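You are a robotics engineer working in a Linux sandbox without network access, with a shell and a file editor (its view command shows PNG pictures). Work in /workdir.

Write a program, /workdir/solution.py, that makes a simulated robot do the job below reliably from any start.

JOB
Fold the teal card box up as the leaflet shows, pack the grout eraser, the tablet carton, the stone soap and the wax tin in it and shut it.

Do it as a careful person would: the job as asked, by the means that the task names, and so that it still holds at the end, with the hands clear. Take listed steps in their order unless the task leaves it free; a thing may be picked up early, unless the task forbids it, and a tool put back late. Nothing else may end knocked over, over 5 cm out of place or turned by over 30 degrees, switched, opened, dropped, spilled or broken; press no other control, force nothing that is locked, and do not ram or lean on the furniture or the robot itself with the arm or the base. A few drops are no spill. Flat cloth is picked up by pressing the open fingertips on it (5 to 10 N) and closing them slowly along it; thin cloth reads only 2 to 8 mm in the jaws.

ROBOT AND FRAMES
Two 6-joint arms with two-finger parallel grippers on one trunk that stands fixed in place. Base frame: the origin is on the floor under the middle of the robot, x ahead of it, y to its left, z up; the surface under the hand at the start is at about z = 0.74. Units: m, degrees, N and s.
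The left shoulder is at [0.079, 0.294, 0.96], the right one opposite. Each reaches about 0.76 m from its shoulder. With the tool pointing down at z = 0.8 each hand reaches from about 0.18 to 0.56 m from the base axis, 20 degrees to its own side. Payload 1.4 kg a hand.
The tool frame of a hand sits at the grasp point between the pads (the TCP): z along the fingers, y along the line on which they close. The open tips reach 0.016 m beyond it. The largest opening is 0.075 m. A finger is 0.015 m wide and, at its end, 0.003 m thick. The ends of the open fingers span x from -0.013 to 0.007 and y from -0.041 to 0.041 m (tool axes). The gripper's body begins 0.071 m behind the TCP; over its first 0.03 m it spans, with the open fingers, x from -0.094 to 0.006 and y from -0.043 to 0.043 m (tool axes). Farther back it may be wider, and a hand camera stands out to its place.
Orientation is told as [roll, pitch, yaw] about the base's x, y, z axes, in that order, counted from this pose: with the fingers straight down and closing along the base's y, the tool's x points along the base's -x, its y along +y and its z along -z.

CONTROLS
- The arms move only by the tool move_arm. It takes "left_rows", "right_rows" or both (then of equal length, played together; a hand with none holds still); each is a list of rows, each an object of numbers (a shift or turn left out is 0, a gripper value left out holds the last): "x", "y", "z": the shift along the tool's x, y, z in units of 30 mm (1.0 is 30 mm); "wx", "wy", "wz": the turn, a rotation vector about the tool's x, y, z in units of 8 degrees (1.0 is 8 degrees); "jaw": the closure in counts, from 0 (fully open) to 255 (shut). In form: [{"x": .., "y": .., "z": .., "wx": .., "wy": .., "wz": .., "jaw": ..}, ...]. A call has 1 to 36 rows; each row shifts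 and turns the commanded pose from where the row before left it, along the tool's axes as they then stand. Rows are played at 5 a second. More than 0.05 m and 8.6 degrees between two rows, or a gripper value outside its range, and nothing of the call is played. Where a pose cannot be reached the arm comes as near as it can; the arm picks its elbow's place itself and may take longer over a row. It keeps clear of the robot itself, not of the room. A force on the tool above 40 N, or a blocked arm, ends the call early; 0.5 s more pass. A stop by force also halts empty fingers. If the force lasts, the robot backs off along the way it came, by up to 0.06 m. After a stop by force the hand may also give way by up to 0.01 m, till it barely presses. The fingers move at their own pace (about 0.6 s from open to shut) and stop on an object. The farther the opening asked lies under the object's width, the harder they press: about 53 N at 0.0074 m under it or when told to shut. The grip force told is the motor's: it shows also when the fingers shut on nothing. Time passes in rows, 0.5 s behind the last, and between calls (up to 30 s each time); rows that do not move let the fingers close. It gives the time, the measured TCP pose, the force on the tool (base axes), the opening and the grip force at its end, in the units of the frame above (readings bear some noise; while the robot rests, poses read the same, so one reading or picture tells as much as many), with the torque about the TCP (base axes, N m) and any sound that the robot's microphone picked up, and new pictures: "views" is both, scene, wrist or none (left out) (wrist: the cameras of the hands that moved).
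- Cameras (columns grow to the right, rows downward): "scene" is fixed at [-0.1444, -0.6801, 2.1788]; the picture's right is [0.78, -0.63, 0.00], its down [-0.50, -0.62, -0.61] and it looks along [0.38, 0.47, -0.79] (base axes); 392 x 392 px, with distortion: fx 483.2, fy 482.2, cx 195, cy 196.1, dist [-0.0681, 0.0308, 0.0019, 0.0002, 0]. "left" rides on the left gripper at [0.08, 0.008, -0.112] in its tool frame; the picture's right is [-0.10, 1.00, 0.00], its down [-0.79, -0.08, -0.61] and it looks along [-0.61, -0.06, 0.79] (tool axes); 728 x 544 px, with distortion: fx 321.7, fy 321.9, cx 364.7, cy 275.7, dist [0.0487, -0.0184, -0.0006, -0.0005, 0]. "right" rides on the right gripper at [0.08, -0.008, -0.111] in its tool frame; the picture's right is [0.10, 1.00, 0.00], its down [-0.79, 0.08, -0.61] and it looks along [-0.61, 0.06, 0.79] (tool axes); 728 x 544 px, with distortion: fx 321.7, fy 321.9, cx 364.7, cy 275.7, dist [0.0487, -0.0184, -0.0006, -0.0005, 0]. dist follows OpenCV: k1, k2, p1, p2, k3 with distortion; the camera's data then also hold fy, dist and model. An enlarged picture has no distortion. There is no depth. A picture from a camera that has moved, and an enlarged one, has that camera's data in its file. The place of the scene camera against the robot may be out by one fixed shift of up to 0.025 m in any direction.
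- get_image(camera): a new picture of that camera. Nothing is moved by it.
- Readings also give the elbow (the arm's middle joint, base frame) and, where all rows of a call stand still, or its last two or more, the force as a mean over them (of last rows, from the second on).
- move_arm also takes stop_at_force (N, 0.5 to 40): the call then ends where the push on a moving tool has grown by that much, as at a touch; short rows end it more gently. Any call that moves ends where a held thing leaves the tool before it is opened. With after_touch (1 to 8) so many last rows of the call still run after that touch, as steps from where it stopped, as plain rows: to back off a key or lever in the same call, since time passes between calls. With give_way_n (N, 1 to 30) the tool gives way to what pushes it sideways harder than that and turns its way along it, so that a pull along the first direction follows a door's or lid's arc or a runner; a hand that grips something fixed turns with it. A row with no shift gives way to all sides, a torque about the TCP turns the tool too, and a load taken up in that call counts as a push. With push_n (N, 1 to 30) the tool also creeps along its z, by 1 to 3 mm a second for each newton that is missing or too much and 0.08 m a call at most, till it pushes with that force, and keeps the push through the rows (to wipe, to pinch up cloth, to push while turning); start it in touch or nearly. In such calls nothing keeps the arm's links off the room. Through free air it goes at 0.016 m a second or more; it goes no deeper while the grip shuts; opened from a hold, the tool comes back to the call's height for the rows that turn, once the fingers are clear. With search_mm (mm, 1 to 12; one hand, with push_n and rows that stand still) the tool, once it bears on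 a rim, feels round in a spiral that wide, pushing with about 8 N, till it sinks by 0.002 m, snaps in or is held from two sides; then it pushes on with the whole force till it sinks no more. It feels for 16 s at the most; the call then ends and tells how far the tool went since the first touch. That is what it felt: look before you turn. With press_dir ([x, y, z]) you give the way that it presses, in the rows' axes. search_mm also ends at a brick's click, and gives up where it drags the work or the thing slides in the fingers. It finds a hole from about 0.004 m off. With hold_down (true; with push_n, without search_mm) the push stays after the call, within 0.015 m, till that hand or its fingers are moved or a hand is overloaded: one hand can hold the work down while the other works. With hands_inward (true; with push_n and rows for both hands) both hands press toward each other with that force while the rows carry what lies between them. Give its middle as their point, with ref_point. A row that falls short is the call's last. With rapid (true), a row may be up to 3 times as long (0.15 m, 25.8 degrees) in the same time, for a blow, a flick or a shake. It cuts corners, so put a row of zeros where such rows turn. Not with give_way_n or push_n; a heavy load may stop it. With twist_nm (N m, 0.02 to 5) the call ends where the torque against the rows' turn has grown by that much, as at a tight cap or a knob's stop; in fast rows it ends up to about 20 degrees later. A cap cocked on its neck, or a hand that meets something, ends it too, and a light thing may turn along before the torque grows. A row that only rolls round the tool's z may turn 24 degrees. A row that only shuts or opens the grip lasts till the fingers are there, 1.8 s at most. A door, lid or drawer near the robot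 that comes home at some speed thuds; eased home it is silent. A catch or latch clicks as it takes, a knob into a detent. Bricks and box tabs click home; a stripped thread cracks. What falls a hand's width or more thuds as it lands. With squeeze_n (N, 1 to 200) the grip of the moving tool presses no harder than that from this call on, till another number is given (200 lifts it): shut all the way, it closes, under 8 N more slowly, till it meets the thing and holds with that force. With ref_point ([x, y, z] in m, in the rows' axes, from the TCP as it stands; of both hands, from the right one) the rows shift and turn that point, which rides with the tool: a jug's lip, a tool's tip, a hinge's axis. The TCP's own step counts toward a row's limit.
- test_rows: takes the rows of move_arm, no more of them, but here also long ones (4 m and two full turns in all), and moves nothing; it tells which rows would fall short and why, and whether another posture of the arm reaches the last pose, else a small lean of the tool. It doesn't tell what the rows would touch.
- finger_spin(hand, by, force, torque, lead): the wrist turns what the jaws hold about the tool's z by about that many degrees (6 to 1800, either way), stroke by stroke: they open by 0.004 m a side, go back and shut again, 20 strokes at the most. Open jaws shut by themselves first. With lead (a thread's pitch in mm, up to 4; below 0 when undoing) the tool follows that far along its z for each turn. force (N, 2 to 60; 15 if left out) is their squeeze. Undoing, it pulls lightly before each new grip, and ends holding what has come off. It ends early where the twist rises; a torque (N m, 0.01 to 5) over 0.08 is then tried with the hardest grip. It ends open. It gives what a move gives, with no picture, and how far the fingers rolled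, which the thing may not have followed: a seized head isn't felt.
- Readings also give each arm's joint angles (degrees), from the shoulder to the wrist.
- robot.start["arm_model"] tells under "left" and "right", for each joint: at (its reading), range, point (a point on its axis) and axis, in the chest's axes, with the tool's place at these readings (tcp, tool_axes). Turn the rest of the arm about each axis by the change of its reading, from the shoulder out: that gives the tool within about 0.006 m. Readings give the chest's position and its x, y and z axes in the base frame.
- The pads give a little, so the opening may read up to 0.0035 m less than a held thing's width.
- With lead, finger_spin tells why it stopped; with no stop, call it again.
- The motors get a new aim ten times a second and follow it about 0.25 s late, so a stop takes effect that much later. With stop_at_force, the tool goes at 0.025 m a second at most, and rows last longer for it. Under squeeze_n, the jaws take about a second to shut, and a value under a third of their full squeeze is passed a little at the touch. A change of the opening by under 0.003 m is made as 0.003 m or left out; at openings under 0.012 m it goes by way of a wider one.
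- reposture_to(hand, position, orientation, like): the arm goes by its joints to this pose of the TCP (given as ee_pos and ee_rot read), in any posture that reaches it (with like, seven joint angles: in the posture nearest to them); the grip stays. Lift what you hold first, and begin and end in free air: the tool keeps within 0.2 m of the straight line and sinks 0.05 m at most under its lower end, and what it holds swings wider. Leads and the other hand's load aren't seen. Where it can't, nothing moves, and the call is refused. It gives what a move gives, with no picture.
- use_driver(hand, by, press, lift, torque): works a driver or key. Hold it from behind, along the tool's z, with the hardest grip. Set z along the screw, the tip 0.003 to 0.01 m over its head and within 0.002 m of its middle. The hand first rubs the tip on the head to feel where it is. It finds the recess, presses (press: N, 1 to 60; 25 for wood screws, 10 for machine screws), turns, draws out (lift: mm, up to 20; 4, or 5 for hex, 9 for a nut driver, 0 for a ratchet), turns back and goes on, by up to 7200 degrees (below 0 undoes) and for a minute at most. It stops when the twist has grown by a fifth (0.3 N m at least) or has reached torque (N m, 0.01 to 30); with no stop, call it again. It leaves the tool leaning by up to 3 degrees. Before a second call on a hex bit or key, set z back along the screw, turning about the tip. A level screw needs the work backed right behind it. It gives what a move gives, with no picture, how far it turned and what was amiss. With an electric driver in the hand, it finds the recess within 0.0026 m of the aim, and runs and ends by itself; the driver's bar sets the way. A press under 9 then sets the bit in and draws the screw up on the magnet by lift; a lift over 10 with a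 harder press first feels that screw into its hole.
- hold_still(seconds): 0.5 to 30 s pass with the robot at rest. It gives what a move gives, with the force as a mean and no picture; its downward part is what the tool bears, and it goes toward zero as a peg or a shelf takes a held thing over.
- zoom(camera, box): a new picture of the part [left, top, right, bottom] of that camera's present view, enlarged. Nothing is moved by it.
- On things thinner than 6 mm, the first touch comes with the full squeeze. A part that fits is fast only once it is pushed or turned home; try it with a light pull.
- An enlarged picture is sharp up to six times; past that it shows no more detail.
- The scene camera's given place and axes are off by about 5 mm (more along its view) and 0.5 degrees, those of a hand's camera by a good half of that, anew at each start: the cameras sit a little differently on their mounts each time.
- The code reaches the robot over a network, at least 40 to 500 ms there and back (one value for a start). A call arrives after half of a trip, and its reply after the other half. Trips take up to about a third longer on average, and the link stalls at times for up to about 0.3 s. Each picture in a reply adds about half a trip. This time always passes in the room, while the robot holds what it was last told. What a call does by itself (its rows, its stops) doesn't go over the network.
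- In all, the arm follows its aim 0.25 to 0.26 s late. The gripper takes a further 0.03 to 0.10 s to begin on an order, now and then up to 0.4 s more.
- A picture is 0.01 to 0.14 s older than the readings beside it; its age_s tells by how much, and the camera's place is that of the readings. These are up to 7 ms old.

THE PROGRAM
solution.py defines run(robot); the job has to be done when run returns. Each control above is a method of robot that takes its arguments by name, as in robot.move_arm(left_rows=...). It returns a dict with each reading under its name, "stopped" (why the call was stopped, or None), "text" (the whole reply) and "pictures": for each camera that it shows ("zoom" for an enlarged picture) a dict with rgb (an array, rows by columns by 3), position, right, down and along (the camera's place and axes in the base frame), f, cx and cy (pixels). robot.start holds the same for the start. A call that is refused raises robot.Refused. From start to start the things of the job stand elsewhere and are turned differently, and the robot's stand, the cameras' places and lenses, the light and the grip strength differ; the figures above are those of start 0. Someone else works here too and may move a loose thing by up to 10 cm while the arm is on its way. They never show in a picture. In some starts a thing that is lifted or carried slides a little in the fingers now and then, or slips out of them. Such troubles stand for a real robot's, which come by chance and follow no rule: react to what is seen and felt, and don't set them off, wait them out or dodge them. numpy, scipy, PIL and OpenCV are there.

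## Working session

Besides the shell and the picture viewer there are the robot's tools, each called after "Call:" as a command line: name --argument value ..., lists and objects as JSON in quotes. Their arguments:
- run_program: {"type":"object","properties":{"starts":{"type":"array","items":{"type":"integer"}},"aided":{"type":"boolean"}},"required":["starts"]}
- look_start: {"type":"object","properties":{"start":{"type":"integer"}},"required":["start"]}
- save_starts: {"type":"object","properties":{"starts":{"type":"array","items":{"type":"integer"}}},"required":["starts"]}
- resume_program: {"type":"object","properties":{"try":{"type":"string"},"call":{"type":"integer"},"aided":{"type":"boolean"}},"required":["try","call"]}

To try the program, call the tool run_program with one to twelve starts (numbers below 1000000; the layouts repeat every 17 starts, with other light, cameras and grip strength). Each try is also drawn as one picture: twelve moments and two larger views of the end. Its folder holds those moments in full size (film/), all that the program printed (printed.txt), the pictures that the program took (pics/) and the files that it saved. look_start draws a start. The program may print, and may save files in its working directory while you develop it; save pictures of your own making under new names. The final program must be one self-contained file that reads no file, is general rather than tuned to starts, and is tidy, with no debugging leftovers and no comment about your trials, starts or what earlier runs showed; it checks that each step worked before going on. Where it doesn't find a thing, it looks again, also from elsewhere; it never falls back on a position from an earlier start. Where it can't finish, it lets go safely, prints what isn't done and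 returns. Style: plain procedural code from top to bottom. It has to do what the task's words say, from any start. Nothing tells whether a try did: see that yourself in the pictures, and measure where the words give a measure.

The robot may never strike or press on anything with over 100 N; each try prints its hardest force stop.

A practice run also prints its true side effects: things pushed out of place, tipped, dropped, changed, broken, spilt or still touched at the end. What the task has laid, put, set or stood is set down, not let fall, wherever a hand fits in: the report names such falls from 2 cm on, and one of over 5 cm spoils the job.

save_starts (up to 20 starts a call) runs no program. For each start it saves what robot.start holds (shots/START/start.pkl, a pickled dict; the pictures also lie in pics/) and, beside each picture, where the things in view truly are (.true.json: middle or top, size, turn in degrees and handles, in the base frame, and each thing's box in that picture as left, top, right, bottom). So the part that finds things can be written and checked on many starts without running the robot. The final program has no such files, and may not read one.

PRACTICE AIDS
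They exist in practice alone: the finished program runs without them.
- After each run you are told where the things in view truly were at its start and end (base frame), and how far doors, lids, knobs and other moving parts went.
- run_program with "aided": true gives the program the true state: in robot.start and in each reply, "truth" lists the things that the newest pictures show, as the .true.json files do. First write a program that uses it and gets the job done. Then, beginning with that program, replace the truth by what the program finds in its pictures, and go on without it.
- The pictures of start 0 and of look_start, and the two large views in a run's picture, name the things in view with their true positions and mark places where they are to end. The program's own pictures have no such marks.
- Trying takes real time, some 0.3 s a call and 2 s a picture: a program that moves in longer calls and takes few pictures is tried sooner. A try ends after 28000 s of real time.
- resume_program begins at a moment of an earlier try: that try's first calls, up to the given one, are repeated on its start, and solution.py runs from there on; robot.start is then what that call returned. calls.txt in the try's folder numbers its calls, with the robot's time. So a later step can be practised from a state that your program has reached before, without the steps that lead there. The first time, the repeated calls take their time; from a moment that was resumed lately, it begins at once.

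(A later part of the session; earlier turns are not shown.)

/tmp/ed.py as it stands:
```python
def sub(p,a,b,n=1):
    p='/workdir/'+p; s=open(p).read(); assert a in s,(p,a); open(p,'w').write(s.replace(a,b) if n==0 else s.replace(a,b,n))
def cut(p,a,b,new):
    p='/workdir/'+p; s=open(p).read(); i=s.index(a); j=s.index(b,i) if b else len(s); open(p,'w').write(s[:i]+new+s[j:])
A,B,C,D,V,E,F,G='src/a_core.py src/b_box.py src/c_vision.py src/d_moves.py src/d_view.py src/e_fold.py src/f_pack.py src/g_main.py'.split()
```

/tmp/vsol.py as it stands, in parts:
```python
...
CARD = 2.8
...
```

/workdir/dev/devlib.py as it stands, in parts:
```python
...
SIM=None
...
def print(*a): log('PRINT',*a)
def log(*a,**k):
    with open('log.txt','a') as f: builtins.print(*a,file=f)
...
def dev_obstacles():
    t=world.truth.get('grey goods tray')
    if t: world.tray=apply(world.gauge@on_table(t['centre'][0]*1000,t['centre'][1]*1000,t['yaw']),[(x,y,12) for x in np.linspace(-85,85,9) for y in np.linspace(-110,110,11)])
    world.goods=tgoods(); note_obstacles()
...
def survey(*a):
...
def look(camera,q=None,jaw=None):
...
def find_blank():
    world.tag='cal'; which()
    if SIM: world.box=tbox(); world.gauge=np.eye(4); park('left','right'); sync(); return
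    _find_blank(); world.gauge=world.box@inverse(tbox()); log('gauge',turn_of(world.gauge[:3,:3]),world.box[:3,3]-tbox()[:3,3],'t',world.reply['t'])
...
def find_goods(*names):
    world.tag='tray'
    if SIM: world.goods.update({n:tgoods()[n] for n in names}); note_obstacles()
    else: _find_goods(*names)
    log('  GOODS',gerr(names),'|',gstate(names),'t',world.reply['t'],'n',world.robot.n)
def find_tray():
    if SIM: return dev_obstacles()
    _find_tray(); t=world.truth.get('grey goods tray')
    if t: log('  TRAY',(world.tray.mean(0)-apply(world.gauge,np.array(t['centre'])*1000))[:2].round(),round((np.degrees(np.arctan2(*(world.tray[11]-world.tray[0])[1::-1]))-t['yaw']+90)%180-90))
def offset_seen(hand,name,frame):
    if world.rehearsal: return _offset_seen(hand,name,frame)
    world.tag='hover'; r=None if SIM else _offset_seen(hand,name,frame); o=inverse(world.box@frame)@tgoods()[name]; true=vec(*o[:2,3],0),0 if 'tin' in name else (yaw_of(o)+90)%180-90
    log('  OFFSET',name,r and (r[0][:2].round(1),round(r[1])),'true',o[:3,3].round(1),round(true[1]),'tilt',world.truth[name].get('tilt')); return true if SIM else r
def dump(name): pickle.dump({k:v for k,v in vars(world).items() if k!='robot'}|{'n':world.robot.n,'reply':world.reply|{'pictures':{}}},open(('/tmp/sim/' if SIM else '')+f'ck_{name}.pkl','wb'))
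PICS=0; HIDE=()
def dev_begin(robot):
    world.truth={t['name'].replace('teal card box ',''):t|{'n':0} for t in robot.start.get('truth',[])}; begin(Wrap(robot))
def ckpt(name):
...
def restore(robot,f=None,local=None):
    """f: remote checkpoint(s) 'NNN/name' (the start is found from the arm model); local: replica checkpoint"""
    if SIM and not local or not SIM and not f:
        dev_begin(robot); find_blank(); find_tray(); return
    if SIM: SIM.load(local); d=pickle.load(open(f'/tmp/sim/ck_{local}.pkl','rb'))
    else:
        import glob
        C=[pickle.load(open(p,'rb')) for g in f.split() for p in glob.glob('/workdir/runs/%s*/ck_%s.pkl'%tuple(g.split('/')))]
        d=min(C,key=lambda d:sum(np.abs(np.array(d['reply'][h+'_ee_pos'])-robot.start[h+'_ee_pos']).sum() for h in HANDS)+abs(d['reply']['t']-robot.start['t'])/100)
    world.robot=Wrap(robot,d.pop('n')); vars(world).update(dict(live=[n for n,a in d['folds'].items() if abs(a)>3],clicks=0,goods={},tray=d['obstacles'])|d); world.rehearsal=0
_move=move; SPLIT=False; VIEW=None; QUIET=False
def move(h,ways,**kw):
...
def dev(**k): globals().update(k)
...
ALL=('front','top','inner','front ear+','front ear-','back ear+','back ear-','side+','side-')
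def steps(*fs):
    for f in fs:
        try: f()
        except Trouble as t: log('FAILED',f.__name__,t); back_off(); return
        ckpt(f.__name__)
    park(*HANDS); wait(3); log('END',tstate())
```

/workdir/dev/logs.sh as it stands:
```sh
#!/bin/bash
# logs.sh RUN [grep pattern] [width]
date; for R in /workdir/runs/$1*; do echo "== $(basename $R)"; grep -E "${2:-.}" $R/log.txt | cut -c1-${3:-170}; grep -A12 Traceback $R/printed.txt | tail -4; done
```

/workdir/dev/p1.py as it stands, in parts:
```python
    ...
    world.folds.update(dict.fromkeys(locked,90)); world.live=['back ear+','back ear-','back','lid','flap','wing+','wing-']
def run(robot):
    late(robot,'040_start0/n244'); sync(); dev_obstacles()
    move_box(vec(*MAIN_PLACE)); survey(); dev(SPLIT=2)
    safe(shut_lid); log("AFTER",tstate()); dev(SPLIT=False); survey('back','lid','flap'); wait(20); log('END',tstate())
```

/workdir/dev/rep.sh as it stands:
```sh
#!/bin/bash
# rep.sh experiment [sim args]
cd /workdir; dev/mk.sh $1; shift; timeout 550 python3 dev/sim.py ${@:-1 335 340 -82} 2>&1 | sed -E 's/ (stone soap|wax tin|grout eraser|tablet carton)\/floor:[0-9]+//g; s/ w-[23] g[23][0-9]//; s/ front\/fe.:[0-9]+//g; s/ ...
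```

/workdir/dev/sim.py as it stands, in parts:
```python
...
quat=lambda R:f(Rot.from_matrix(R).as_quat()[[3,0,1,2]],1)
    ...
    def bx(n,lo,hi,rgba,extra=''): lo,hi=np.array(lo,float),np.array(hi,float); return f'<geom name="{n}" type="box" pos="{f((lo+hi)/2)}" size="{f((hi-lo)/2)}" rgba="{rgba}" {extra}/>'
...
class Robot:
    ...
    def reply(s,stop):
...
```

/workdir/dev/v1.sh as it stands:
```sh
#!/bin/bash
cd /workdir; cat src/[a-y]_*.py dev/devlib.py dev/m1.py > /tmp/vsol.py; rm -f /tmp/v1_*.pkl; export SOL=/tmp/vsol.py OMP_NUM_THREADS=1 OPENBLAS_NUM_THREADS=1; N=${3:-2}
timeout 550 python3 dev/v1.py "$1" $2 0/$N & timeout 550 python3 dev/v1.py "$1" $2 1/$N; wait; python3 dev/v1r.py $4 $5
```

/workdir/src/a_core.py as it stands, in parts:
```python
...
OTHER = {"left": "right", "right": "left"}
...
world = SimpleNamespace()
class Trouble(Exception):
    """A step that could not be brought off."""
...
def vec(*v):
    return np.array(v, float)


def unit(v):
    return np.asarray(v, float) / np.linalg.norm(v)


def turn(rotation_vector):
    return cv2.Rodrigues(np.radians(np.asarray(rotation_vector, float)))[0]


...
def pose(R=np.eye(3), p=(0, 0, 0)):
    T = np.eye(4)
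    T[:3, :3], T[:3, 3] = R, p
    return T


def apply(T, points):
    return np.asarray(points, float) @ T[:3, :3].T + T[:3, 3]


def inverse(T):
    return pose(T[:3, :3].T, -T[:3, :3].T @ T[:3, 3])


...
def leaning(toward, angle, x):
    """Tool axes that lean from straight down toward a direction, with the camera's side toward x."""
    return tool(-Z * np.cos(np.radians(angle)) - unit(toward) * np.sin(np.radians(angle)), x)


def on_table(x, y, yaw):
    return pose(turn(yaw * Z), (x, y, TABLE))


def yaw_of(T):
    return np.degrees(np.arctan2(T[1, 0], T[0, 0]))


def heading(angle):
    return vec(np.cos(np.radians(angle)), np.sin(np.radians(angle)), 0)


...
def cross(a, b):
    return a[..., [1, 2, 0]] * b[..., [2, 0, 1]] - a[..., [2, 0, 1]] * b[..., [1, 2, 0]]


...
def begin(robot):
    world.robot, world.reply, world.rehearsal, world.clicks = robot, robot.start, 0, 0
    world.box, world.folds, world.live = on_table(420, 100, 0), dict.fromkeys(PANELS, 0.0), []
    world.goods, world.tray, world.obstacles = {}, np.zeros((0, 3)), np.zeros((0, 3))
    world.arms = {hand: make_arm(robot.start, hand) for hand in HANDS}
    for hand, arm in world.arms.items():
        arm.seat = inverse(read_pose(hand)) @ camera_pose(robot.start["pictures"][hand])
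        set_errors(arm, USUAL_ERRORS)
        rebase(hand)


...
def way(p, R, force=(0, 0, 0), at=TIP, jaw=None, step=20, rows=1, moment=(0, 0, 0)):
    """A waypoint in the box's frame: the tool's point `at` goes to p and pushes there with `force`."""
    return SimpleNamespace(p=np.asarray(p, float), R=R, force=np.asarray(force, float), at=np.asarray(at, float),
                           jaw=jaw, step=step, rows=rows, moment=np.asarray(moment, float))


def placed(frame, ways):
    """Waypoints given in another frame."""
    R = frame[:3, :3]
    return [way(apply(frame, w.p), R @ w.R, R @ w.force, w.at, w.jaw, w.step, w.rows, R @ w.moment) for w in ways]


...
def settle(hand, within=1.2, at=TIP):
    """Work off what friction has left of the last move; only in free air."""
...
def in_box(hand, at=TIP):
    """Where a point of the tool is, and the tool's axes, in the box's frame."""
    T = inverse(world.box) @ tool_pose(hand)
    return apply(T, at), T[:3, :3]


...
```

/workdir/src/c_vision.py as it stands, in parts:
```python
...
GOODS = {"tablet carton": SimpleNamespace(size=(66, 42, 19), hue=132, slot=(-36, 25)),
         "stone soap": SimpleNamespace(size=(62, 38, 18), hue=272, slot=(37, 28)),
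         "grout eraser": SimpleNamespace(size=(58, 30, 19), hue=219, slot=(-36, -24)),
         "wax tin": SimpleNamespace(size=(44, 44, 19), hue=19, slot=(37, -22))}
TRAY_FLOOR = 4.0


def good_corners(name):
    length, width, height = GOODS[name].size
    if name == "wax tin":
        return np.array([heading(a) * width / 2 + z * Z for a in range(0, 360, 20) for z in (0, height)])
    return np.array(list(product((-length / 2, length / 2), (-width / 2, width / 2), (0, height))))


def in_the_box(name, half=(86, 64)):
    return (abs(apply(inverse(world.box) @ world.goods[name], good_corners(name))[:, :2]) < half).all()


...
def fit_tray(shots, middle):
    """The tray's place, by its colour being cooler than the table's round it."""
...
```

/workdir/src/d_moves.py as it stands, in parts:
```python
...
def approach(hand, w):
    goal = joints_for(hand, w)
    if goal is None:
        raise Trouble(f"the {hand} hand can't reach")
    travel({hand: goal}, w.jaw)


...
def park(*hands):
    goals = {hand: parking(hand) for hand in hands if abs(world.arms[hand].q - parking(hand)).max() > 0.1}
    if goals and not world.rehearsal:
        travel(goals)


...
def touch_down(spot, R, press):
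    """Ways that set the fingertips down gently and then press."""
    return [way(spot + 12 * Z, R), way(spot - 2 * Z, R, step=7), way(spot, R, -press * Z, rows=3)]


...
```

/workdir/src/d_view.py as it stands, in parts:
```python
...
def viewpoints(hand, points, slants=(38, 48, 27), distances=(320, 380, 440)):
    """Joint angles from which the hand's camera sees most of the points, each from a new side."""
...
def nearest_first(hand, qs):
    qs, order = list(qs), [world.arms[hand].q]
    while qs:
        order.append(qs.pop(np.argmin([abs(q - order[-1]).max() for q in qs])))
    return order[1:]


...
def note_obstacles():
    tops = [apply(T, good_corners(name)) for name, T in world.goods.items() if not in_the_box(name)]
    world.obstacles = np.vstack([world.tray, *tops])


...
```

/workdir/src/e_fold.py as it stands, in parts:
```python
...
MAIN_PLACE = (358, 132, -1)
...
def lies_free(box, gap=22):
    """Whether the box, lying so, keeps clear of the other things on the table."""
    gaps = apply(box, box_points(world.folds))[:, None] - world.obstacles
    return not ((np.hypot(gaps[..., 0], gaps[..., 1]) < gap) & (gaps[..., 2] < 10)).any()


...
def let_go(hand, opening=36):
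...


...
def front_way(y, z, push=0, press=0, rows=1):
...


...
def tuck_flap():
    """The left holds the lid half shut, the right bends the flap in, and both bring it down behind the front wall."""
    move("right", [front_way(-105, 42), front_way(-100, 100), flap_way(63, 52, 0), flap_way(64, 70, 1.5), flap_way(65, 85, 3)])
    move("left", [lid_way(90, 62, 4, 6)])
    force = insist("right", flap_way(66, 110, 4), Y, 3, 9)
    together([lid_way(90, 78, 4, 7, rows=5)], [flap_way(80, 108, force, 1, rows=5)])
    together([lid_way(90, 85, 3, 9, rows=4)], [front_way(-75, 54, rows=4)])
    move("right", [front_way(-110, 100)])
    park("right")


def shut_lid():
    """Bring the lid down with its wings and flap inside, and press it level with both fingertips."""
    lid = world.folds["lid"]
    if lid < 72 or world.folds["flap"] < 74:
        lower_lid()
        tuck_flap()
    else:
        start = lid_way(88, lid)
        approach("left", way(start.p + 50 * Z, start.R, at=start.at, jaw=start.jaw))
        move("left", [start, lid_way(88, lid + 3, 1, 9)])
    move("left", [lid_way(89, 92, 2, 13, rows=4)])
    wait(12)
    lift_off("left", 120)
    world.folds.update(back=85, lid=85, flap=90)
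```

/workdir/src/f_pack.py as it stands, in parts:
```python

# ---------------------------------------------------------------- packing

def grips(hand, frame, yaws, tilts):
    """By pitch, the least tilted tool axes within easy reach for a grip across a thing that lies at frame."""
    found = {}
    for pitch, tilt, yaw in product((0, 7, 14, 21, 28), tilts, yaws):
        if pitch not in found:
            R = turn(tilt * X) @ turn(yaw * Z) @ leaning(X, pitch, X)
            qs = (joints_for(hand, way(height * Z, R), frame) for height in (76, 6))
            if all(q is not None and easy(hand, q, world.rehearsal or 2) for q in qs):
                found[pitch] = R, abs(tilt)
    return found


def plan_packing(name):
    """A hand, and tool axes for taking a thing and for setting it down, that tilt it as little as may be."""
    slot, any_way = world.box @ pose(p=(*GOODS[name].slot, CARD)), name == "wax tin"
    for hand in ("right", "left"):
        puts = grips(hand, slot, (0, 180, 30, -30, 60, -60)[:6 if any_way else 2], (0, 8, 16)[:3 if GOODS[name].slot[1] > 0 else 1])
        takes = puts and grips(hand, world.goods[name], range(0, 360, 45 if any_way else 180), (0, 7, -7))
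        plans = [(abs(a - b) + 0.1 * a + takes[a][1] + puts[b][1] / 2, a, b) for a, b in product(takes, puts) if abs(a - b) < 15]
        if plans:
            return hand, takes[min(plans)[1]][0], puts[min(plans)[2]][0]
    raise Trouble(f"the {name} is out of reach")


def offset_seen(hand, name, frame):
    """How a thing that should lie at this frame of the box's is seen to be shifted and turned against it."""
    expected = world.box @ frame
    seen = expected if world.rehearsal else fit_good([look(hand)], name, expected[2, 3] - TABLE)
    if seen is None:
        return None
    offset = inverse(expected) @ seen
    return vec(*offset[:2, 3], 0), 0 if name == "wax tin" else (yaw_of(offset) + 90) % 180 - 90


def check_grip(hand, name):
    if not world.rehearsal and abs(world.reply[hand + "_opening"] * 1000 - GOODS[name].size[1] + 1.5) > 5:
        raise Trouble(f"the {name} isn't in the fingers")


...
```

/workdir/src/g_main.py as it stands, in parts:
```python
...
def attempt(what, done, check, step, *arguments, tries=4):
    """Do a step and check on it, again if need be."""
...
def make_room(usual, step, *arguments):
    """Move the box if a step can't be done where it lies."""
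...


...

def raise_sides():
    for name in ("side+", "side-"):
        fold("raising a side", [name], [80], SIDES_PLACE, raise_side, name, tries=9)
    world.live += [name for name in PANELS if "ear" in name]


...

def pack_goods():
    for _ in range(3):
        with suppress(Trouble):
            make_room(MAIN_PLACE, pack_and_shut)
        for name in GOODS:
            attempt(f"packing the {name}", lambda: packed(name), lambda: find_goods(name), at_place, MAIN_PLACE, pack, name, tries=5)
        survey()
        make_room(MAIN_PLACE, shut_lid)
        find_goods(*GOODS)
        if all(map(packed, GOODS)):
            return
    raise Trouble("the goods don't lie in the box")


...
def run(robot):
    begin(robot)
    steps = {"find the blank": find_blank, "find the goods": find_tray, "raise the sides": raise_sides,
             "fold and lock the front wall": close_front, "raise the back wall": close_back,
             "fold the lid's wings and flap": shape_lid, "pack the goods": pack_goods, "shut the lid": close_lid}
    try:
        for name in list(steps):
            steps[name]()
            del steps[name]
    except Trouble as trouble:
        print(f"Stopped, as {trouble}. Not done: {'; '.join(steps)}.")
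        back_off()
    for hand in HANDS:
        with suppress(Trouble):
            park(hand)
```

Call:
resume_program --try "040_start0" --call 244 --aided true

```text
start 0: the program ran to its end; ended at 745 s after 34 calls; force stops 0; side effects: none; picture: runs/045_start0/film.png
truly, at the start (base frame, m): teal card box middle [0.411, 0.209, 0.741], turned -112.0 degrees; grout eraser middle [0.47, -0.054, 0.753], turned -101.0 degrees; teal card box inside top [0.413, 0.208, 0.743], turned -112.0 degrees; tablet carton middle [0.381, -0.138, 0.753], turned -101.0 degrees; stone soap middle [0.451, -0.152, 0.753], turned -101.0 degrees; wax tin middle [0.399, -0.04, 0.753], turned 169.0 degrees; teal card box front wall middle [0.329, 0.242, 0.741], turned to -0.0 degrees (shut 90.0, open 0.0); teal card box wall top middle [0.305, 0.252, 0.741], turned to -0.0 degrees (shut 90.0, open 0.0); teal card box right front ear middle [0.285, 0.142, 0.741], turned to -0.0 degrees (shut 90.0, open 0.0); teal card box right side middle [0.37, 0.108, 0.741], turned to 0.0 degrees (shut 90.0, open 0.0); teal card box inner wall middle [0.281, 0.262, 0.741], turned to -0.0 degrees (shut 90.0, open 0.0); grey goods tray middle [0.425, -0.096, 0.746], turned 169.0 degrees; teal card box back wall middle [0.494, 0.175, 0.741], turned to -0.0 degrees (shut 90.0, open 0.0); teal card box left front ear middle [0.368, 0.344, 0.741], turned to -0.0 degrees (shut 90.0, open 0.0); teal card box left side middle [0.453, 0.31, 0.741], turned to 0.0 degrees (shut 90.0, open 0.0); teal card box right back ear middle [0.452, 0.074, 0.741], turned to 0.0 degrees (shut 90.0, open 0.0)
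truly, at the end (base frame, m): grout eraser middle [0.47, -0.054, 0.753], turned -101.0 degrees; tablet carton middle [0.381, -0.138, 0.753], turned -101.0 degrees; stone soap middle [0.451, -0.152, 0.753], turned -101.0 degrees; wax tin middle [0.399, -0.04, 0.753], turned 169.0 degrees; teal card box back wall middle [0.358, 0.177, 0.764], turned to 87.1 degrees (shut 90.0, open 0.0); teal card box lid middle [0.358, 0.117, 0.787], turned to 92.1 degrees (shut 90.0, open 0.0); teal card box right lid wing middle [0.439, 0.113, 0.771], turned to 91.4 degrees (shut 90.0, open 0.0); teal card box left lid wing middle [0.277, 0.114, 0.771], turned to 93.2 degrees (shut 90.0, open 0.0); teal card box right side middle [0.444, 0.109, 0.764], turned to 91.5 degrees (shut 90.0, open 0.0); teal card box left side middle [0.271, 0.11, 0.764], turned to 90.1 degrees (shut 90.0, open 0.0); teal card box wall top middle [0.357, 0.046, 0.787], turned to 82.8 degrees (shut 90.0, open 0.0); teal card box lid flap middle [0.357, 0.054, 0.77], turned to 87.3 degrees (shut 90.0, open 0.0); teal card box inner wall middle [0.357, 0.05, 0.765], turned to 96.2 degrees (shut 90.0, open 0.0); teal card box front wall middle [0.357, 0.043, 0.764], turned to 89.4 degrees (shut 90.0, open 0.0); grey goods tray middle [0.425, -0.096, 0.746], turned 169.0 degrees; tile scrubber board middle [0.432, 0.22, 0.522], turned -90.0 degrees
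truly, parts that move: teal card box front wall turns from 90 (shut) to 0 (open) degrees: -0 at the start, -0 to 90.5 on the way, 89.4 at the end; teal card box wall top turns from 90 (shut) to 0 (open) degrees: -0 at the start, -0 to 83.2 on the way, 82.8 at the end; teal card box right front ear turns from 90 (shut) to 0 (open) degrees: -0 at the start, -0 to 90.2 on the way, 89.6 at the end; teal card box right side turns from 90 (shut) to 0 (open) degrees: 0 at the start, 0 to 91.6 on the way, 91.5 at the end; teal card box inner wall turns from 90 (shut) to 0 (open) degrees: -0 at the start, -0 to 96.2 on the way, 96.2 at the end; teal card box back wall turns from 90 (shut) to 0 (open) degrees: -0 at the start, -0 to 90.7 on the way, 87.1 at the end; teal card box left front ear turns from 90 (shut) to 0 (open) degrees: -0 at the start, -0 to 90.2 on the way, 89.6 at the end; teal card box left side turns from 90 (shut) to 0 (open) degrees: 0 at the start, 0 to 90.1 on the way, 90.1 at the end
```

```bash
cd /workdir; dev/logs.sh 045 . 190 | sed 's/wing-:9[0-9]?* //; s/wing+:9[0-9]?* //; s/top:83//'
```

```text
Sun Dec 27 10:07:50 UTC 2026
== 045_start0
246 take l [-86 0 28] e[-5 4 -9] r[2 0 0] F[1 -1 2] w2 g53 | box -6,-0,-1 z0 t0 back:32 flap:60?  | 
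247 shift_box l [-69 -20 28] e[-3 3 -8] r[2 0 0] F[-1 1 0] w2 g53 | box 14,-3,11 z1 t1 back:32 flap:60?  | 
248 let_go l [-86 0 93] e[0 2 -6] r[1 -1 0] F[0 0 -1] w36 g0 | box -2,1,-0 z0 t0 back:32 flap:60?  | 
  SURVEY [360. 134.] -1 box -2,1,-0 z0 t0 back:32 flap:60?  | err -0.5,-0.3,-0.6  sh 0.65 t 674.5 n 252
255 lower_lid r [0 -70 38] e[1 5 4] r[1 0 0] F[-3 -2 2] w0 g38 | box 0,3,0 z0 t0 back:32? flap:60  | 
257 lower_lid l [0 198 63] e[-3 2 -2] r[1 0 0] F[2 4 -2] w0 g41 | box 0,4,0 z0 t0 back:32? flap:60  | 
258 lower_lid l [0 114 98] e[-4 -2 -4] r[0 0 0] F[3 2 -1] w0 g40 | box -1,4,0 z1 t0 back:64 lid:4 flap:60  | 
259 lower_lid l [0 68 108] e[-4 -1 -5] r[1 0 -1] F[2 1 1] w42 g0 | box -1,5,0 z3 t2 back:89 lid:6 flap:60  | 
260 lower_lid l [0 27 95] e[-3 7 -7] r[2 0 0] F[-1 6 5] w42 g0 | box 0,5,0 z12 t10 back:91 lid:43 flap:60  | 
261 lower_lid l [0 13 78] e[-4 11 -14] r[4 0 0] F[-2 3 1] w42 g0 | box -0,-1,1 z0 t0 back:91 lid:66 flap:60  | 
262 tuck_flap r [0 -100 100] e[2 0 -3] r[0 0 0] F[0 -1 -1] w0 g38 | box -2,-10,0 z0 t0 back:91 lid:63 flap:60  | 
263 tuck_flap r [0 -65 85] e[1 -1 -4] r[0 0 0] F[0 -2 1] w0 g38 | box -2,-7,0 z0 t0 back:90 lid:65 flap:79  | 
264 tuck_flap r [0 -60 79] e[-2 -1 -6] r[-1 1 0] F[-3 -4 1] w0 g38 | box -2,-7,0 z0 t0 back:90 lid:65 flap:96  | 
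265 tuck_flap l [0 13 78] e[-5 4 -11] r[3 0 -1] F[-2 2 2] w42 g0 | box -2,-7,0 z0 t0 back:90 lid:65 flap:97  | 
266 insist r [0 -49 74] e[-3 0 -3] r[0 1 0] F[0 -4 0] w0 g39 | box -2,-7,0 z0 t0 back:90 lid:64 flap:121  | 
267 both [ 0.  6. 62.] e[-5.  5. -7.] [  0. -53.  45.] e[-4.  1. -2.] | box -2,-8,0 z0 t0 back:91 lid:78 flap:125  | 
268 both [ 0.  5. 54.] e[ -5. -11.  -2.] [  0. -75.  54.] e[ -3.  -2. -10.] | box -2,-30,-1 z0 t0 back:87 lid:85 flap:120  | 
269 tuck_flap r [0 -110 100] e[-1 -1 -5] r[0 0 0] F[2 1 0] w0 g39 | box -2,-30,-1 z0 t0 back:86 lid:86 flap:91  | 
271 shut_lid l [0 5 48] e[-5 -12 -1] r[-3 1 0] F[-2 1 14] w42 g0 | box -2,-30,-1 z0 t0 back:87 lid:91 flap:88  | 
273 lift_off l [0 26 120] e[-2 0 -4] r[1 -1 0] F[0 0 -1] w42 g0 | box -2,-25,-1 z0 t0 back:87 lid:92 flap:87  | 
AFTER box -2,-25,-1 z0 t0 back:87 lid:92 flap:87 
  SURVEY [358. 109.] -1 box -2,-25,-1 z0 t0 back:87 lid:92 flap:87  | err -0.2,-0.4,-0.6 be+-5 be-+15 sh 0.53 t 723.4 n 277
END box -0,-0,-1 z0 t0 back:87 lid:92 flap:87 
```

```bash
cd /workdir; sed -i 's/lid_way(90, 85, 3, 9, rows=4)/lid_way(90, 85, 0, 9, rows=4)/; s/lid_way(89, 92, 2, 13, rows=4)/lid_way(89, 92, 0.5, 13, rows=4)/' src/e_fold.py; cat dev/feas.py dev/why.py dev/laydata.py
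```

```text
exec(open('/workdir/dev/reach.py').read())
import builtins,sys,time,os; print=builtins.print
S={'side+':80,'side-':80}; FE=S|{'front ear+':86,'front ear-':86}; LK={k:90 for k in FE}|{'front':90,'top':90,'inner':90}; BE=LK|{'back ear+':86,'back ear-':86}; BK=BE|{'back':45,'lid':8}
def sides():
    for n in ('side+','side-'): raise_side(n)
def wings():
    for n in ('wing+','wing-'): bend_up(n,154,20,-10,19)
T={'sides':({},sides,(),(-100,-90,-80)),'fe':(S,fold_ears,('front',),(-40,-30,-20,-10,0,10,20)),'sf':(FE,start_front,(),(-50,-40,-30,-20,-10,0)),'lock':(FE|{'front':39},lock_front,(),(-50,-40,-30,-20,-10,0)),
 'be':(LK,fold_ears,('back',),(-40,-30,-20,-10,0,10,20)),'back':(BE,choose,(raise_back,[(15,),(25,),(35,)]),(-50,-40,-30,-20,-10,0,10)),'wings':(BK,wings,(),(-120,-110,-100,-90,-80,-70)),'flap':(BK,bend_up,("flap",154,20,18,19),(-50,-40,-30,-20,-10,0)),
 'shut':(BK,shut_lid,(),(-40,-30,-20,-10,0,10,20))}
world.box=np.eye(4); world.reply=world.reply|{'left_opening':0.04}
xs=range(*map(int,os.environ.get("XS","290 451 20").split()))
for k in sys.argv[1:]:
    F,step,args,yaws=T[k]; t0=time.time(); print(k,'x',list(xs),'yaw',yaws)
    for y in range(380,60,-40):
        row=[]
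        for yaw in yaws:
            r=''
            for x in xs:
                world.folds=dict.fromkeys(PANELS,0.)|F; b=on_table(x,y,yaw)
                r+='.' if not rehearse(step,*args,margin=2,box=b) else '#' if rehearse(step,*args,margin=7,box=b) else 'o'
            row.append(r)
        print(f'{y:4d}',' '.join(row))
    print(round(time.time()-t0),'s')
import sys
src=open('/workdir/dev/feas.py').read(); exec(src[:src.index('xs=range')])
k=sys.argv[1]; F,step,args,_=T[k]; F=F|{a.split('=')[0]:float(a.split('=')[1]) for a in sys.argv[5:]}
Q={'left':[],'right':[]}
def spy(hand,q,margin=None): Q[hand].append(q); return True
G['easy']=spy; world.folds=dict.fromkeys(PANELS,0.)|F
print(rehearse(step,*args,box=on_table(*map(float,sys.argv[2:5]))))
for h,q in Q.items():
    if q:
        q=np.array(q); P=np.array([apply(chain(world.arms[h],x)[0],[(0,0,0),(-44,0,-125),(85,0,-115)]) for x in q])
        print(h,len(q),'min',np.degrees(q).min(0).round(),'max',np.degrees(q).max(0).round(),'last',np.degrees(q[-1]).round(),'x',P[:,:,0].min(0).round())
print(np.degrees(world.arms['left'].limits).T)
import json,glob,numpy as np
def layout(s):
    T={t['name']:t for p in glob.glob(f'/workdir/shots/{s}/pics/*.true.json') for t in json.load(open(p))['things']}
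    return {n:(t['centre'][0]*1000,t['centre'][1]*1000,t['yaw']) for n,t in T.items() if 'centre' in t and 'yaw' in t}
if __name__=='__main__':
  for s in range(7,17):
    L=layout(s); x,y,a=L.get('grey goods tray',(0,0,0)); c,sn=np.cos(np.radians(a)),np.sin(np.radians(a))
    C=sorted([(round(x+u*c-v*sn),round(y+u*sn+v*c)) for u in(-85,85) for v in(-110,110)],key=lambda p:-p[1])[:2]
    print(s,C,' '.join(f"{n.split()[1][:4]}({p[0]:.0f},{p[1]:.0f},{p[2]:.0f}|R{np.hypot(p[0]-60,p[1]+300):.0f})" for n,p in sorted(L.items()) if 'teal' not in n and 'tray' not in n and 'leaf' not in n))
```

View /workdir/dev/layouts.png

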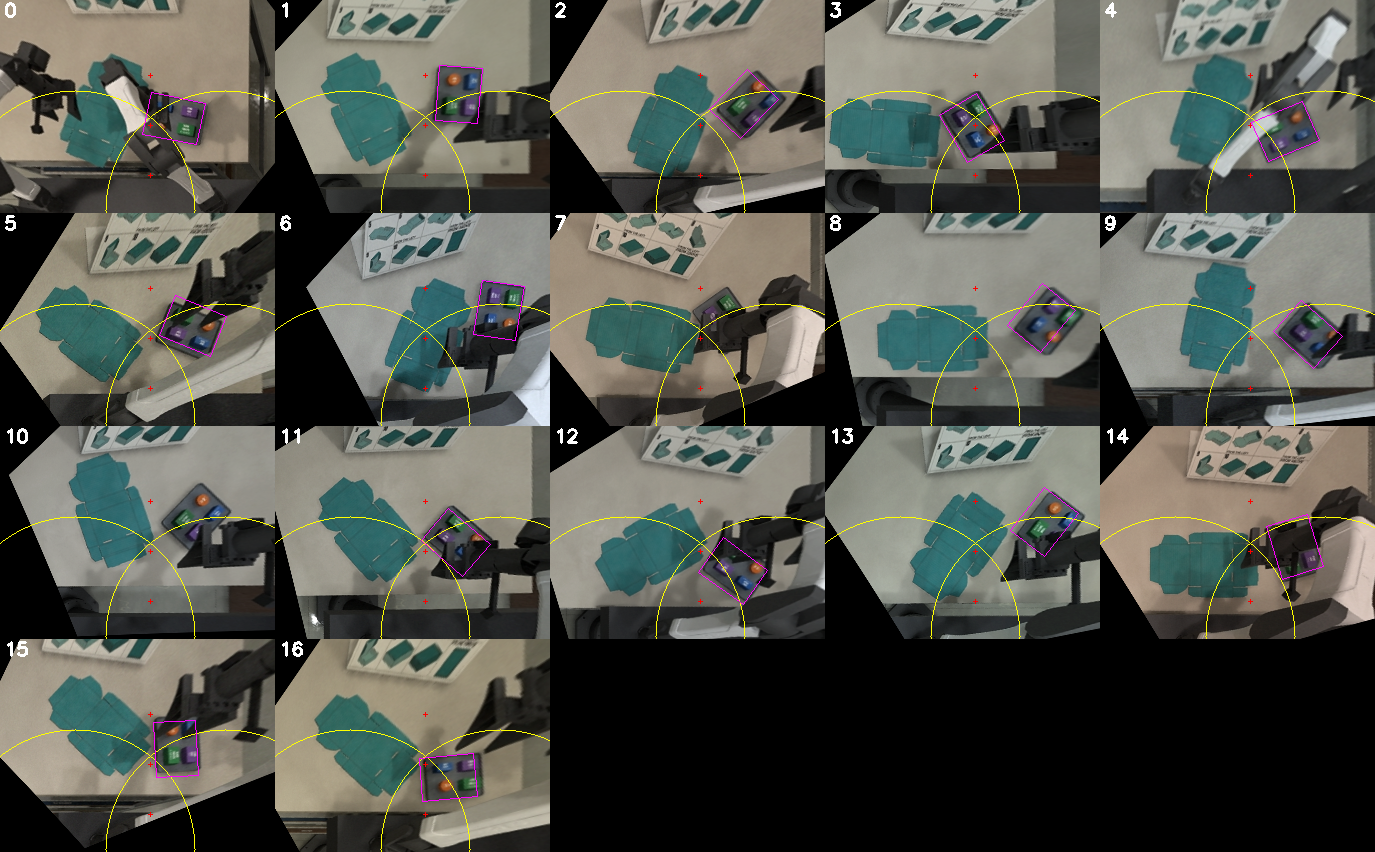

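```bash
cd /workdir; ls runs/043_start0/pics | head -30; python3 - <<'E'
import cv2,glob,numpy as np
F=sorted(glob.glob('runs/043_start0/pics/*right.png'))
I=[cv2.imread(f) for f in (F[1],F[3])]
cv2.imwrite('dev/o.png',np.hstack(I)); print(F[:4])
E
```

```text
287_left.json
287_left.png
289_left.json
289_left.png
291_left.json
291_left.png
295_right.json
295_right.png
297_right.json
297_right.png
299_right.json
299_right.png
301_right.json
301_right.png
308_left.json
308_left.png
310_left.json
310_left.png
314_right.json
314_right.png
325_right.json
325_right.png
332_right.json
332_right.png
335_left.json
335_left.png
339_right.json
339_right.png
350_right.json
350_right.png
['runs/043_start0/pics/295_right.png', 'runs/043_start0/pics/297_right.png', 'runs/043_start0/pics/299_right.png', 'runs/043_start0/pics/301_right.png']
```

View /workdir/dev/o.png

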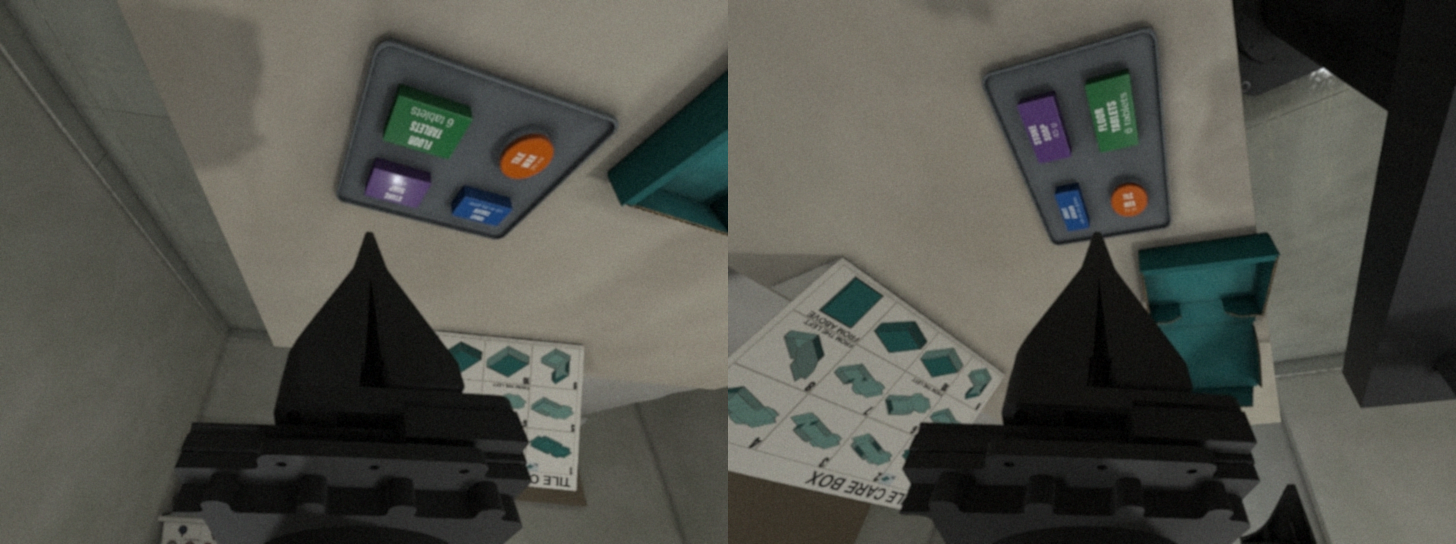

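```bash
cd /workdir; cat > /tmp/e.py <<'E'
exec(open('/tmp/ed.py').read())
sub(A,'world.goods, world.tray, world.obstacles = {}, np.zeros((0, 3)), np.zeros((0, 3))','world.goods, world.tray, world.tray_home, world.obstacles = {}, None, None, np.zeros((0, 3))')
sub(C,'TRAY_FLOOR = 4.0\n','TRAY_FLOOR = 4.0\nTRAY_TOP = np.array(list(product(np.linspace(-85, 85, 9), np.linspace(-110, 110, 11), [12])))\n')
sub(V,'''    world.obstacles = np.vstack([world.tray, *tops])''','''    world.obstacles = np.vstack([np.zeros((0, 3)) if world.tray is None else apply(world.tray, TRAY_TOP), *tops])''')
cut(V,'def find_tray():',None,'''def find_tray():
    """Find the tray, under the goods or else where it was last put."""
    lying = [T for name, T in world.goods.items() if not in_the_box(name)] or [world.tray]
    middle = np.mean(lying, 0)[:3, 3]
    hand, ring = "left" if middle[1] > 60 else "right", middle + [150 * heading(a) for a in range(0, 360, 20)]
    park(OTHER[hand])
    views = islice(viewpoints(hand, ring, (27, 16, 38), (340, 400)), 2)
    tray = fit_tray([look(hand, q, 0) for q in nearest_first(hand, views)], middle)
    reversed_ = world.tray is not None and tray[:3, 0] @ world.tray[:3, 0] < 0
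    world.tray = tray @ pose(turn(180 * reversed_ * Z))
    note_obstacles()
''')
sub(F,'''# ---------------------------------------------------------------- packing
''','''# ---------------------------------------------------------------- packing

def slide_tray(goal, spot, camera, pitch):
    """Take the tray by its rim and slide it to the goal."""
    spot, ahead = vec(*spot, TRAY_FLOOR), camera * cross(Z, unit((*spot, 0)))
    start, end, R = inverse(world.box) @ world.tray, inverse(world.box) @ goal, leaning(ahead, pitch, ahead)
    if world.rehearsal:
        world.obstacles = world.obstacles[:0]
    park("left")
    approach("right", placed(start, [way(spot + 60 * Z, R, jaw=28)])[0])
    move("right", placed(start, touch_down(spot, R, 3) + [way(spot, R, -2 * Z, jaw=0, rows=4)])
         + placed(end, [way(spot, R, -2 * Z + 3 * unit((end[:3, :3].T @ (end - start)[:3, 3])), step=12)]))
    let_go("right", 28)
    if not world.rehearsal:
        world.tray = goal


def push_box_aside():
    park("left")
    approach("right", front_way(-110, 70))
    move("right", [front_way(-90, 24), front_way(-5, 24, 1.5, rows=8), front_way(-40, 30), front_way(-60, 110)])
    world.box = world.box @ pose(p=60 * Y)


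def footprint(name, T, grown=(0, 0)):
    """The level bounds, in the box's frame, of a thing that lies at T there."""
    corners = apply(T, good_corners(name))[:, :2]
    return corners.min(0) - grown, corners.max(0) + grown


def free_slot(name):
    """A thing's place in the box, or the nearest free one if another thing has come to lie there."""
    usual, half = vec(*GOODS[name].slot, CARD), vec(*GOODS[name].size[:2]) / 2
    taken = [footprint(other, inverse(world.box) @ T) for other, T in world.goods.items() if other != name and in_the_box(other)]

    def cost(slot):
        low, high = footprint(name, pose(p=slot), (1, 4))
        overlaps = [max(0, (np.minimum(high, b) - np.maximum(low, a)).min()) for a, b in taken]
        return 5 * sum(overlaps) + np.linalg.norm(slot - usual) / 2

    spots = product(*(np.linspace(-limit, limit, 15) for limit in (72, 49) - half), [CARD])
    return min([usual, *map(np.array, spots)], key=cost)
''')
sub(F,'''def plan_packing(name):''','''def plan_packing(name, slot):''')
sub(F,'''    slot, any_way = world.box @ pose(p=(*GOODS[name].slot, CARD)), name == "wax tin"
    for hand in ("right", "left"):
        puts = grips(hand, slot, (0, 180, 30, -30, 60, -60)[:6 if any_way else 2], (0, 8, 16)[:3 if GOODS[name].slot[1] > 0 else 1])''','''    any_way, tilts = name == "wax tin", (0, 8, 16) if slot[1] > 0 else (0,)
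    for hand in ("right", "left"):
        puts = grips(hand, world.box @ pose(p=slot), (0, 180, 30, -30, 60, -60)[:6 if any_way else 2], tilts)''')
cut(F,'def check_grip(hand, name):',None,'''def held_width(hand, name):
    width = GOODS[name].size[1] if world.rehearsal else world.reply[hand + "_opening"] * 1000 + 1.5
    if width < 14:
        raise Trouble(f"the {name} isn't in the fingers")
    return width


def pack(name):
    """Take a thing across its width, with a last look from just above it, and set it down in its place in the box."""
    if world.rehearsal:
        world.obstacles = world.obstacles[:0]
    width, place = GOODS[name].size[1], free_slot(name)
    hand, pick, put = plan_packing(name, place)
    lying, slot = inverse(world.box) @ world.goods[name], pose(p=place + abs(put[2, 1]) * width / 2 * Z)
    park(OTHER[hand])
    approach(hand, placed(lying, [way(76 * Z, pick, jaw=min(width + (10 if in_the_box(name) else 24), 75))])[0])
    move(hand, placed(lying, [way(30 * Z, pick)]))
    shift, spin = offset_seen(hand, name, lying) or (100 * X, 0)
    if np.linalg.norm(shift) > 20 or abs(spin) > 20:
        raise Trouble(f"the {name} has been moved")
    lying = lying @ pose(turn(spin * Z), shift)
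    move(hand, placed(lying, [way(27 * Z, pick)]))
    settle(hand)
    move(hand, placed(lying, [way(6 * Z, pick, step=10), way(6 * Z, pick, jaw=0, rows=5)]), squeeze_n=25)
    move(hand, placed(lying, [way(74 * Z, pick)]))
    held_width(hand, name)
    approach(hand, placed(slot, [way(74 * Z, put)])[0])
    move(hand, placed(slot, [way(32 * Z, put)]))
    width = held_width(hand, name)
    shift, spin = offset_seen(hand, name, pose(p=in_box(hand)[0] - 2 * Z)) or (0 * X, 0)
    if 7 < np.linalg.norm(shift) < 25 or 12 < abs(spin) < 30:
        slot = slot @ inverse(pose(turn(spin * Z), shift))
        move(hand, placed(slot, [way(32 * Z, put)]))
    settle(hand)
    move(hand, placed(slot, [way(6 * Z, put, step=10), way(6 * Z, put, jaw=width + 7, rows=3), way(76 * Z, put)]), squeeze_n=200)
    if not world.rehearsal:
        world.goods[name] = world.box @ pose(p=place)
''')
sub(G,'''def raise_sides():''','''def move_tray(goal):
    def arrived():
        return np.linalg.norm((world.tray - goal)[:3, 3]) < 20 and abs(yaw_of(inverse(goal) @ world.tray)) < 12

    grips = list(product([goal], ((83, 0), (-83, 0), (0, 108), (0, -108)), (1, -1), (0, 15)))
    attempt("moving the tray", arrived, find_goods_and_tray, choose, slide_tray, grips)


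def find_goods_and_tray():
    find_goods(*(name for name in GOODS if name not in world.goods or not in_the_box(name)))
    find_tray()


def clear_the_way():
    """Find the goods, and slide their tray aside if it lies where both hands have to work."""
    find_goods_and_tray()
    intrusion = max([y for x, y, _ in world.obstacles if x < 480], default=0)
    if intrusion > 45:
        world.tray_home = world.tray
        move_tray(pose(p=(15 - intrusion) * Y) @ world.tray)


def raise_sides():''')
sub(G,'''def pack_goods():''','''def check_packing(name):
    find_goods(name)
    survey()


def pack_goods():''')
sub(G,'lambda: find_goods(name), at_place','lambda: check_packing(name), at_place')
sub(G,'''        survey()
        make_room(MAIN_PLACE, shut_lid)''','''        make_room(MAIN_PLACE, shut_lid)''')
sub(G,'''def run(robot):''','''def put_tray_back():
    if world.tray_home is not None:
        world.goods, world.obstacles = {}, apply(world.tray_home, TRAY_TOP)
        attempt("pushing the box aside", lambda: lies_free(world.box), survey, push_box_aside, tries=5)
        move_tray(world.tray_home, find_tray)


def run(robot):''')
sub(G,'def move_tray(goal):','def move_tray(goal, check):')
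sub(G,'arrived, find_goods_and_tray, choose','arrived, check, choose')
sub(G,'@ world.tray)\n\n\ndef raise_sides','@ world.tray, find_goods_and_tray)\n\n\ndef raise_sides')
sub(G,'find_goods(*(name for name in GOODS if name not in world.goods or not in_the_box(name)))','find_goods(*GOODS)')
sub(G,'"find the goods": find_tray,','"find the goods": clear_the_way,')
sub(G,'''"shut the lid": close_lid}''','''"shut the lid": close_lid,
             "put the tray back": put_tray_back}''')
L='dev/devlib.py'
sub(L,"world.tray=apply(world.gauge@on_table(t['centre'][0]*1000,t['centre'][1]*1000,t['yaw']),[(x,y,12) for x in np.linspace(-85,85,9) for y in np.linspace(-110,110,11)])","world.tray=world.gauge@on_table(t['centre'][0]*1000,t['centre'][1]*1000,t['yaw'])")
sub(L,"(world.tray.mean(0)-apply(world.gauge,np.array(t['centre'])*1000))[:2].round(),round((np.degrees(np.arctan2(*(world.tray[11]-world.tray[0])[1::-1]))-t['yaw']+90)%180-90))","(world.tray[:3,3]-apply(world.gauge,np.array(t['centre'])*1000))[:2].round(),round((yaw_of(world.tray)-t['yaw']+90)%180-90),'true',np.round(t['centre'][:2],3)*1000,t['yaw'])")
sub(L,"    if SIM: return dev_obstacles()","    if SIM: dev_obstacles(); return log('  TRAY',world.tray[:2,3].round(),round(yaw_of(world.tray)))")
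sub(L,"dev_begin(robot); find_blank(); find_tray(); return","dev_begin(robot); find_blank(); return")
sub(L,"tray=d['obstacles'])|d)","tray=None,tray_home=None)|d)")
E
python3 /tmp/e.py; grep -n "'tray' in n" dev/sim.py | cut -c1-50; sed -n "/if 'tray' in n:/,+1p" dev/sim.py | cut -c1-700
cat > dev/m1.py <<'E'
def run(robot):
    restore(robot); dev(PICS=1,QUIET=bool(SIM),HIDE=ALL)
    steps(clear_the_way,raise_sides,close_front,close_back,shape_lid,pack_goods,close_lid,put_tray_back)
E
```

```text
45:        if 'tray' in n:
        if 'tray' in n:
            s+=f'<body name="{n}" pos="{f((c[0],c[1],740))}" quat="{quat(R)}">'+bx('tray',(-85,-110,0),(85,110,4),'.5 .5 .5 1')+''.join(bx(f'tray{i}',lo+(0,),hi+(12,),'.5 .5 .5 1') for i,(lo,hi) in enumerate([((-85,-110),(-82,110)),((82,-110),(85,110)),((-85,-110),(85,-107)),((-85,107),(85,110))]))+'</body>'
```

```bash
cd /workdir; python3 - <<'E'
exec(open('/tmp/ed.py').read())
sub('dev/sim.py',"""quat="{quat(R)}">'+bx('tray',(-85,-110,0),(85,110,4),'.5 .5 .5 1')""","""quat="{quat(R)}"><freejoint/>'+bx('tray',(-85,-110,0),(85,110,4),'.5 .5 .5 1')""")
E
cat > dev/p2.py <<'E'
def run(robot):
    restore(robot); dev(PICS=1,QUIET=0,HIDE=ALL)
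    steps(clear_the_way)
    SIM.d.joint('floor').qpos[:2]=(.358,.132); SIM.run(.2); survey()
    steps(put_tray_back)
E
W=170 dev/rep.sh dev/p2.py 3 358 320 -1 side+=90 side-=90 fe+=90 fe-=90 front=90 top=90 inner=90 be+=88 be-=88 back=88 lid=90 flap=90 wing+=92 wing-=92 | sed -E 's/(wing.|back|lid|flap):[0-9]+ //g'
```

```text
  GOODS carton[0. 0.]0 soap[0. 0.]0 eraser[0. 0.]0 tin[0. 0.]0 | eraser[ -25. -303.    4.]32t0 carton[  97. -310.    4.]32t0 soap[  59. -250.    4.]32t0 tin[  13. -364.  
  TRAY [389.  12.] -59
3 slide_tray r [83 -504 4] e[3 -2 0] r[0 0 0] F[3 3 -1] w3 g53 | box -0,-0,0 | tray/r.f+:12 tray1/r.f-:70 tray1/r.f+:65 tray/r.f-
4 let_go r [83 -504 69] e[2 -1 3] r[0 0 0] F[-1 -1 -2] w28 g0 | box -0,-0,0 | tray/r.f+:9 tray1/r.f+:62 tray1/r.f-:55
  GOODS carton[0. 0.]0 soap[0. 0.]0 eraser[0. 0.]0 tin[0. 0.]0 | eraser[ -12. -423.    4.]27t0 carton[ 104. -440.    4.]32t0 soap[  71. -378.    4.]31t0 tin[  17. -488.  
  TRAY [ 392. -116.] -60
CKPT clear_the_way 4 t 12.7 real 2
END box -0,-0,0 wing+:92
  SURVEY [358. 132.] -1 box -0,-0,0 |  t 22.4 n 8
11 push_box_aside r [0 -60 110] e[0 0 1] r[0 0 0] F[0 0 -2] | box -1,66,1 | r.f-/front:2
  SURVEY [358. 198.] 0 box -1,6,1 |  t 38.6 n 14
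17 push_box_aside r [0 -60 110] e[1 0 3] r[0 0 0] F[2 4 -2] | box -1,67,0 | r.f-/front:2
  SURVEY [358. 266.] 0 box -1,7,0 |  t 55.0 n 20
23 slide_tray r [74 -325 4] e[-1 3 0] r[0 0 1] F[-2 -3 4] w3 g53 | box -0,-0,0 | tray/r.f+:32 tray1/r.f+:60 tray1/r.f-:66 tray/r.
24 let_go r [74 -325 69] e[0 3 3] r[0 0 0] F[-1 0 -1] w28 g0 | box -0,-0,0 | tray1/r.f+:55 tray/r.f-:6 tray1/r.f-:61
  TRAY [386.  15.] -58
CKPT put_tray_back 24 t 66.6 real 9
END box -0,-0,0 wing+:92
 sim 72 s real 9 s
```

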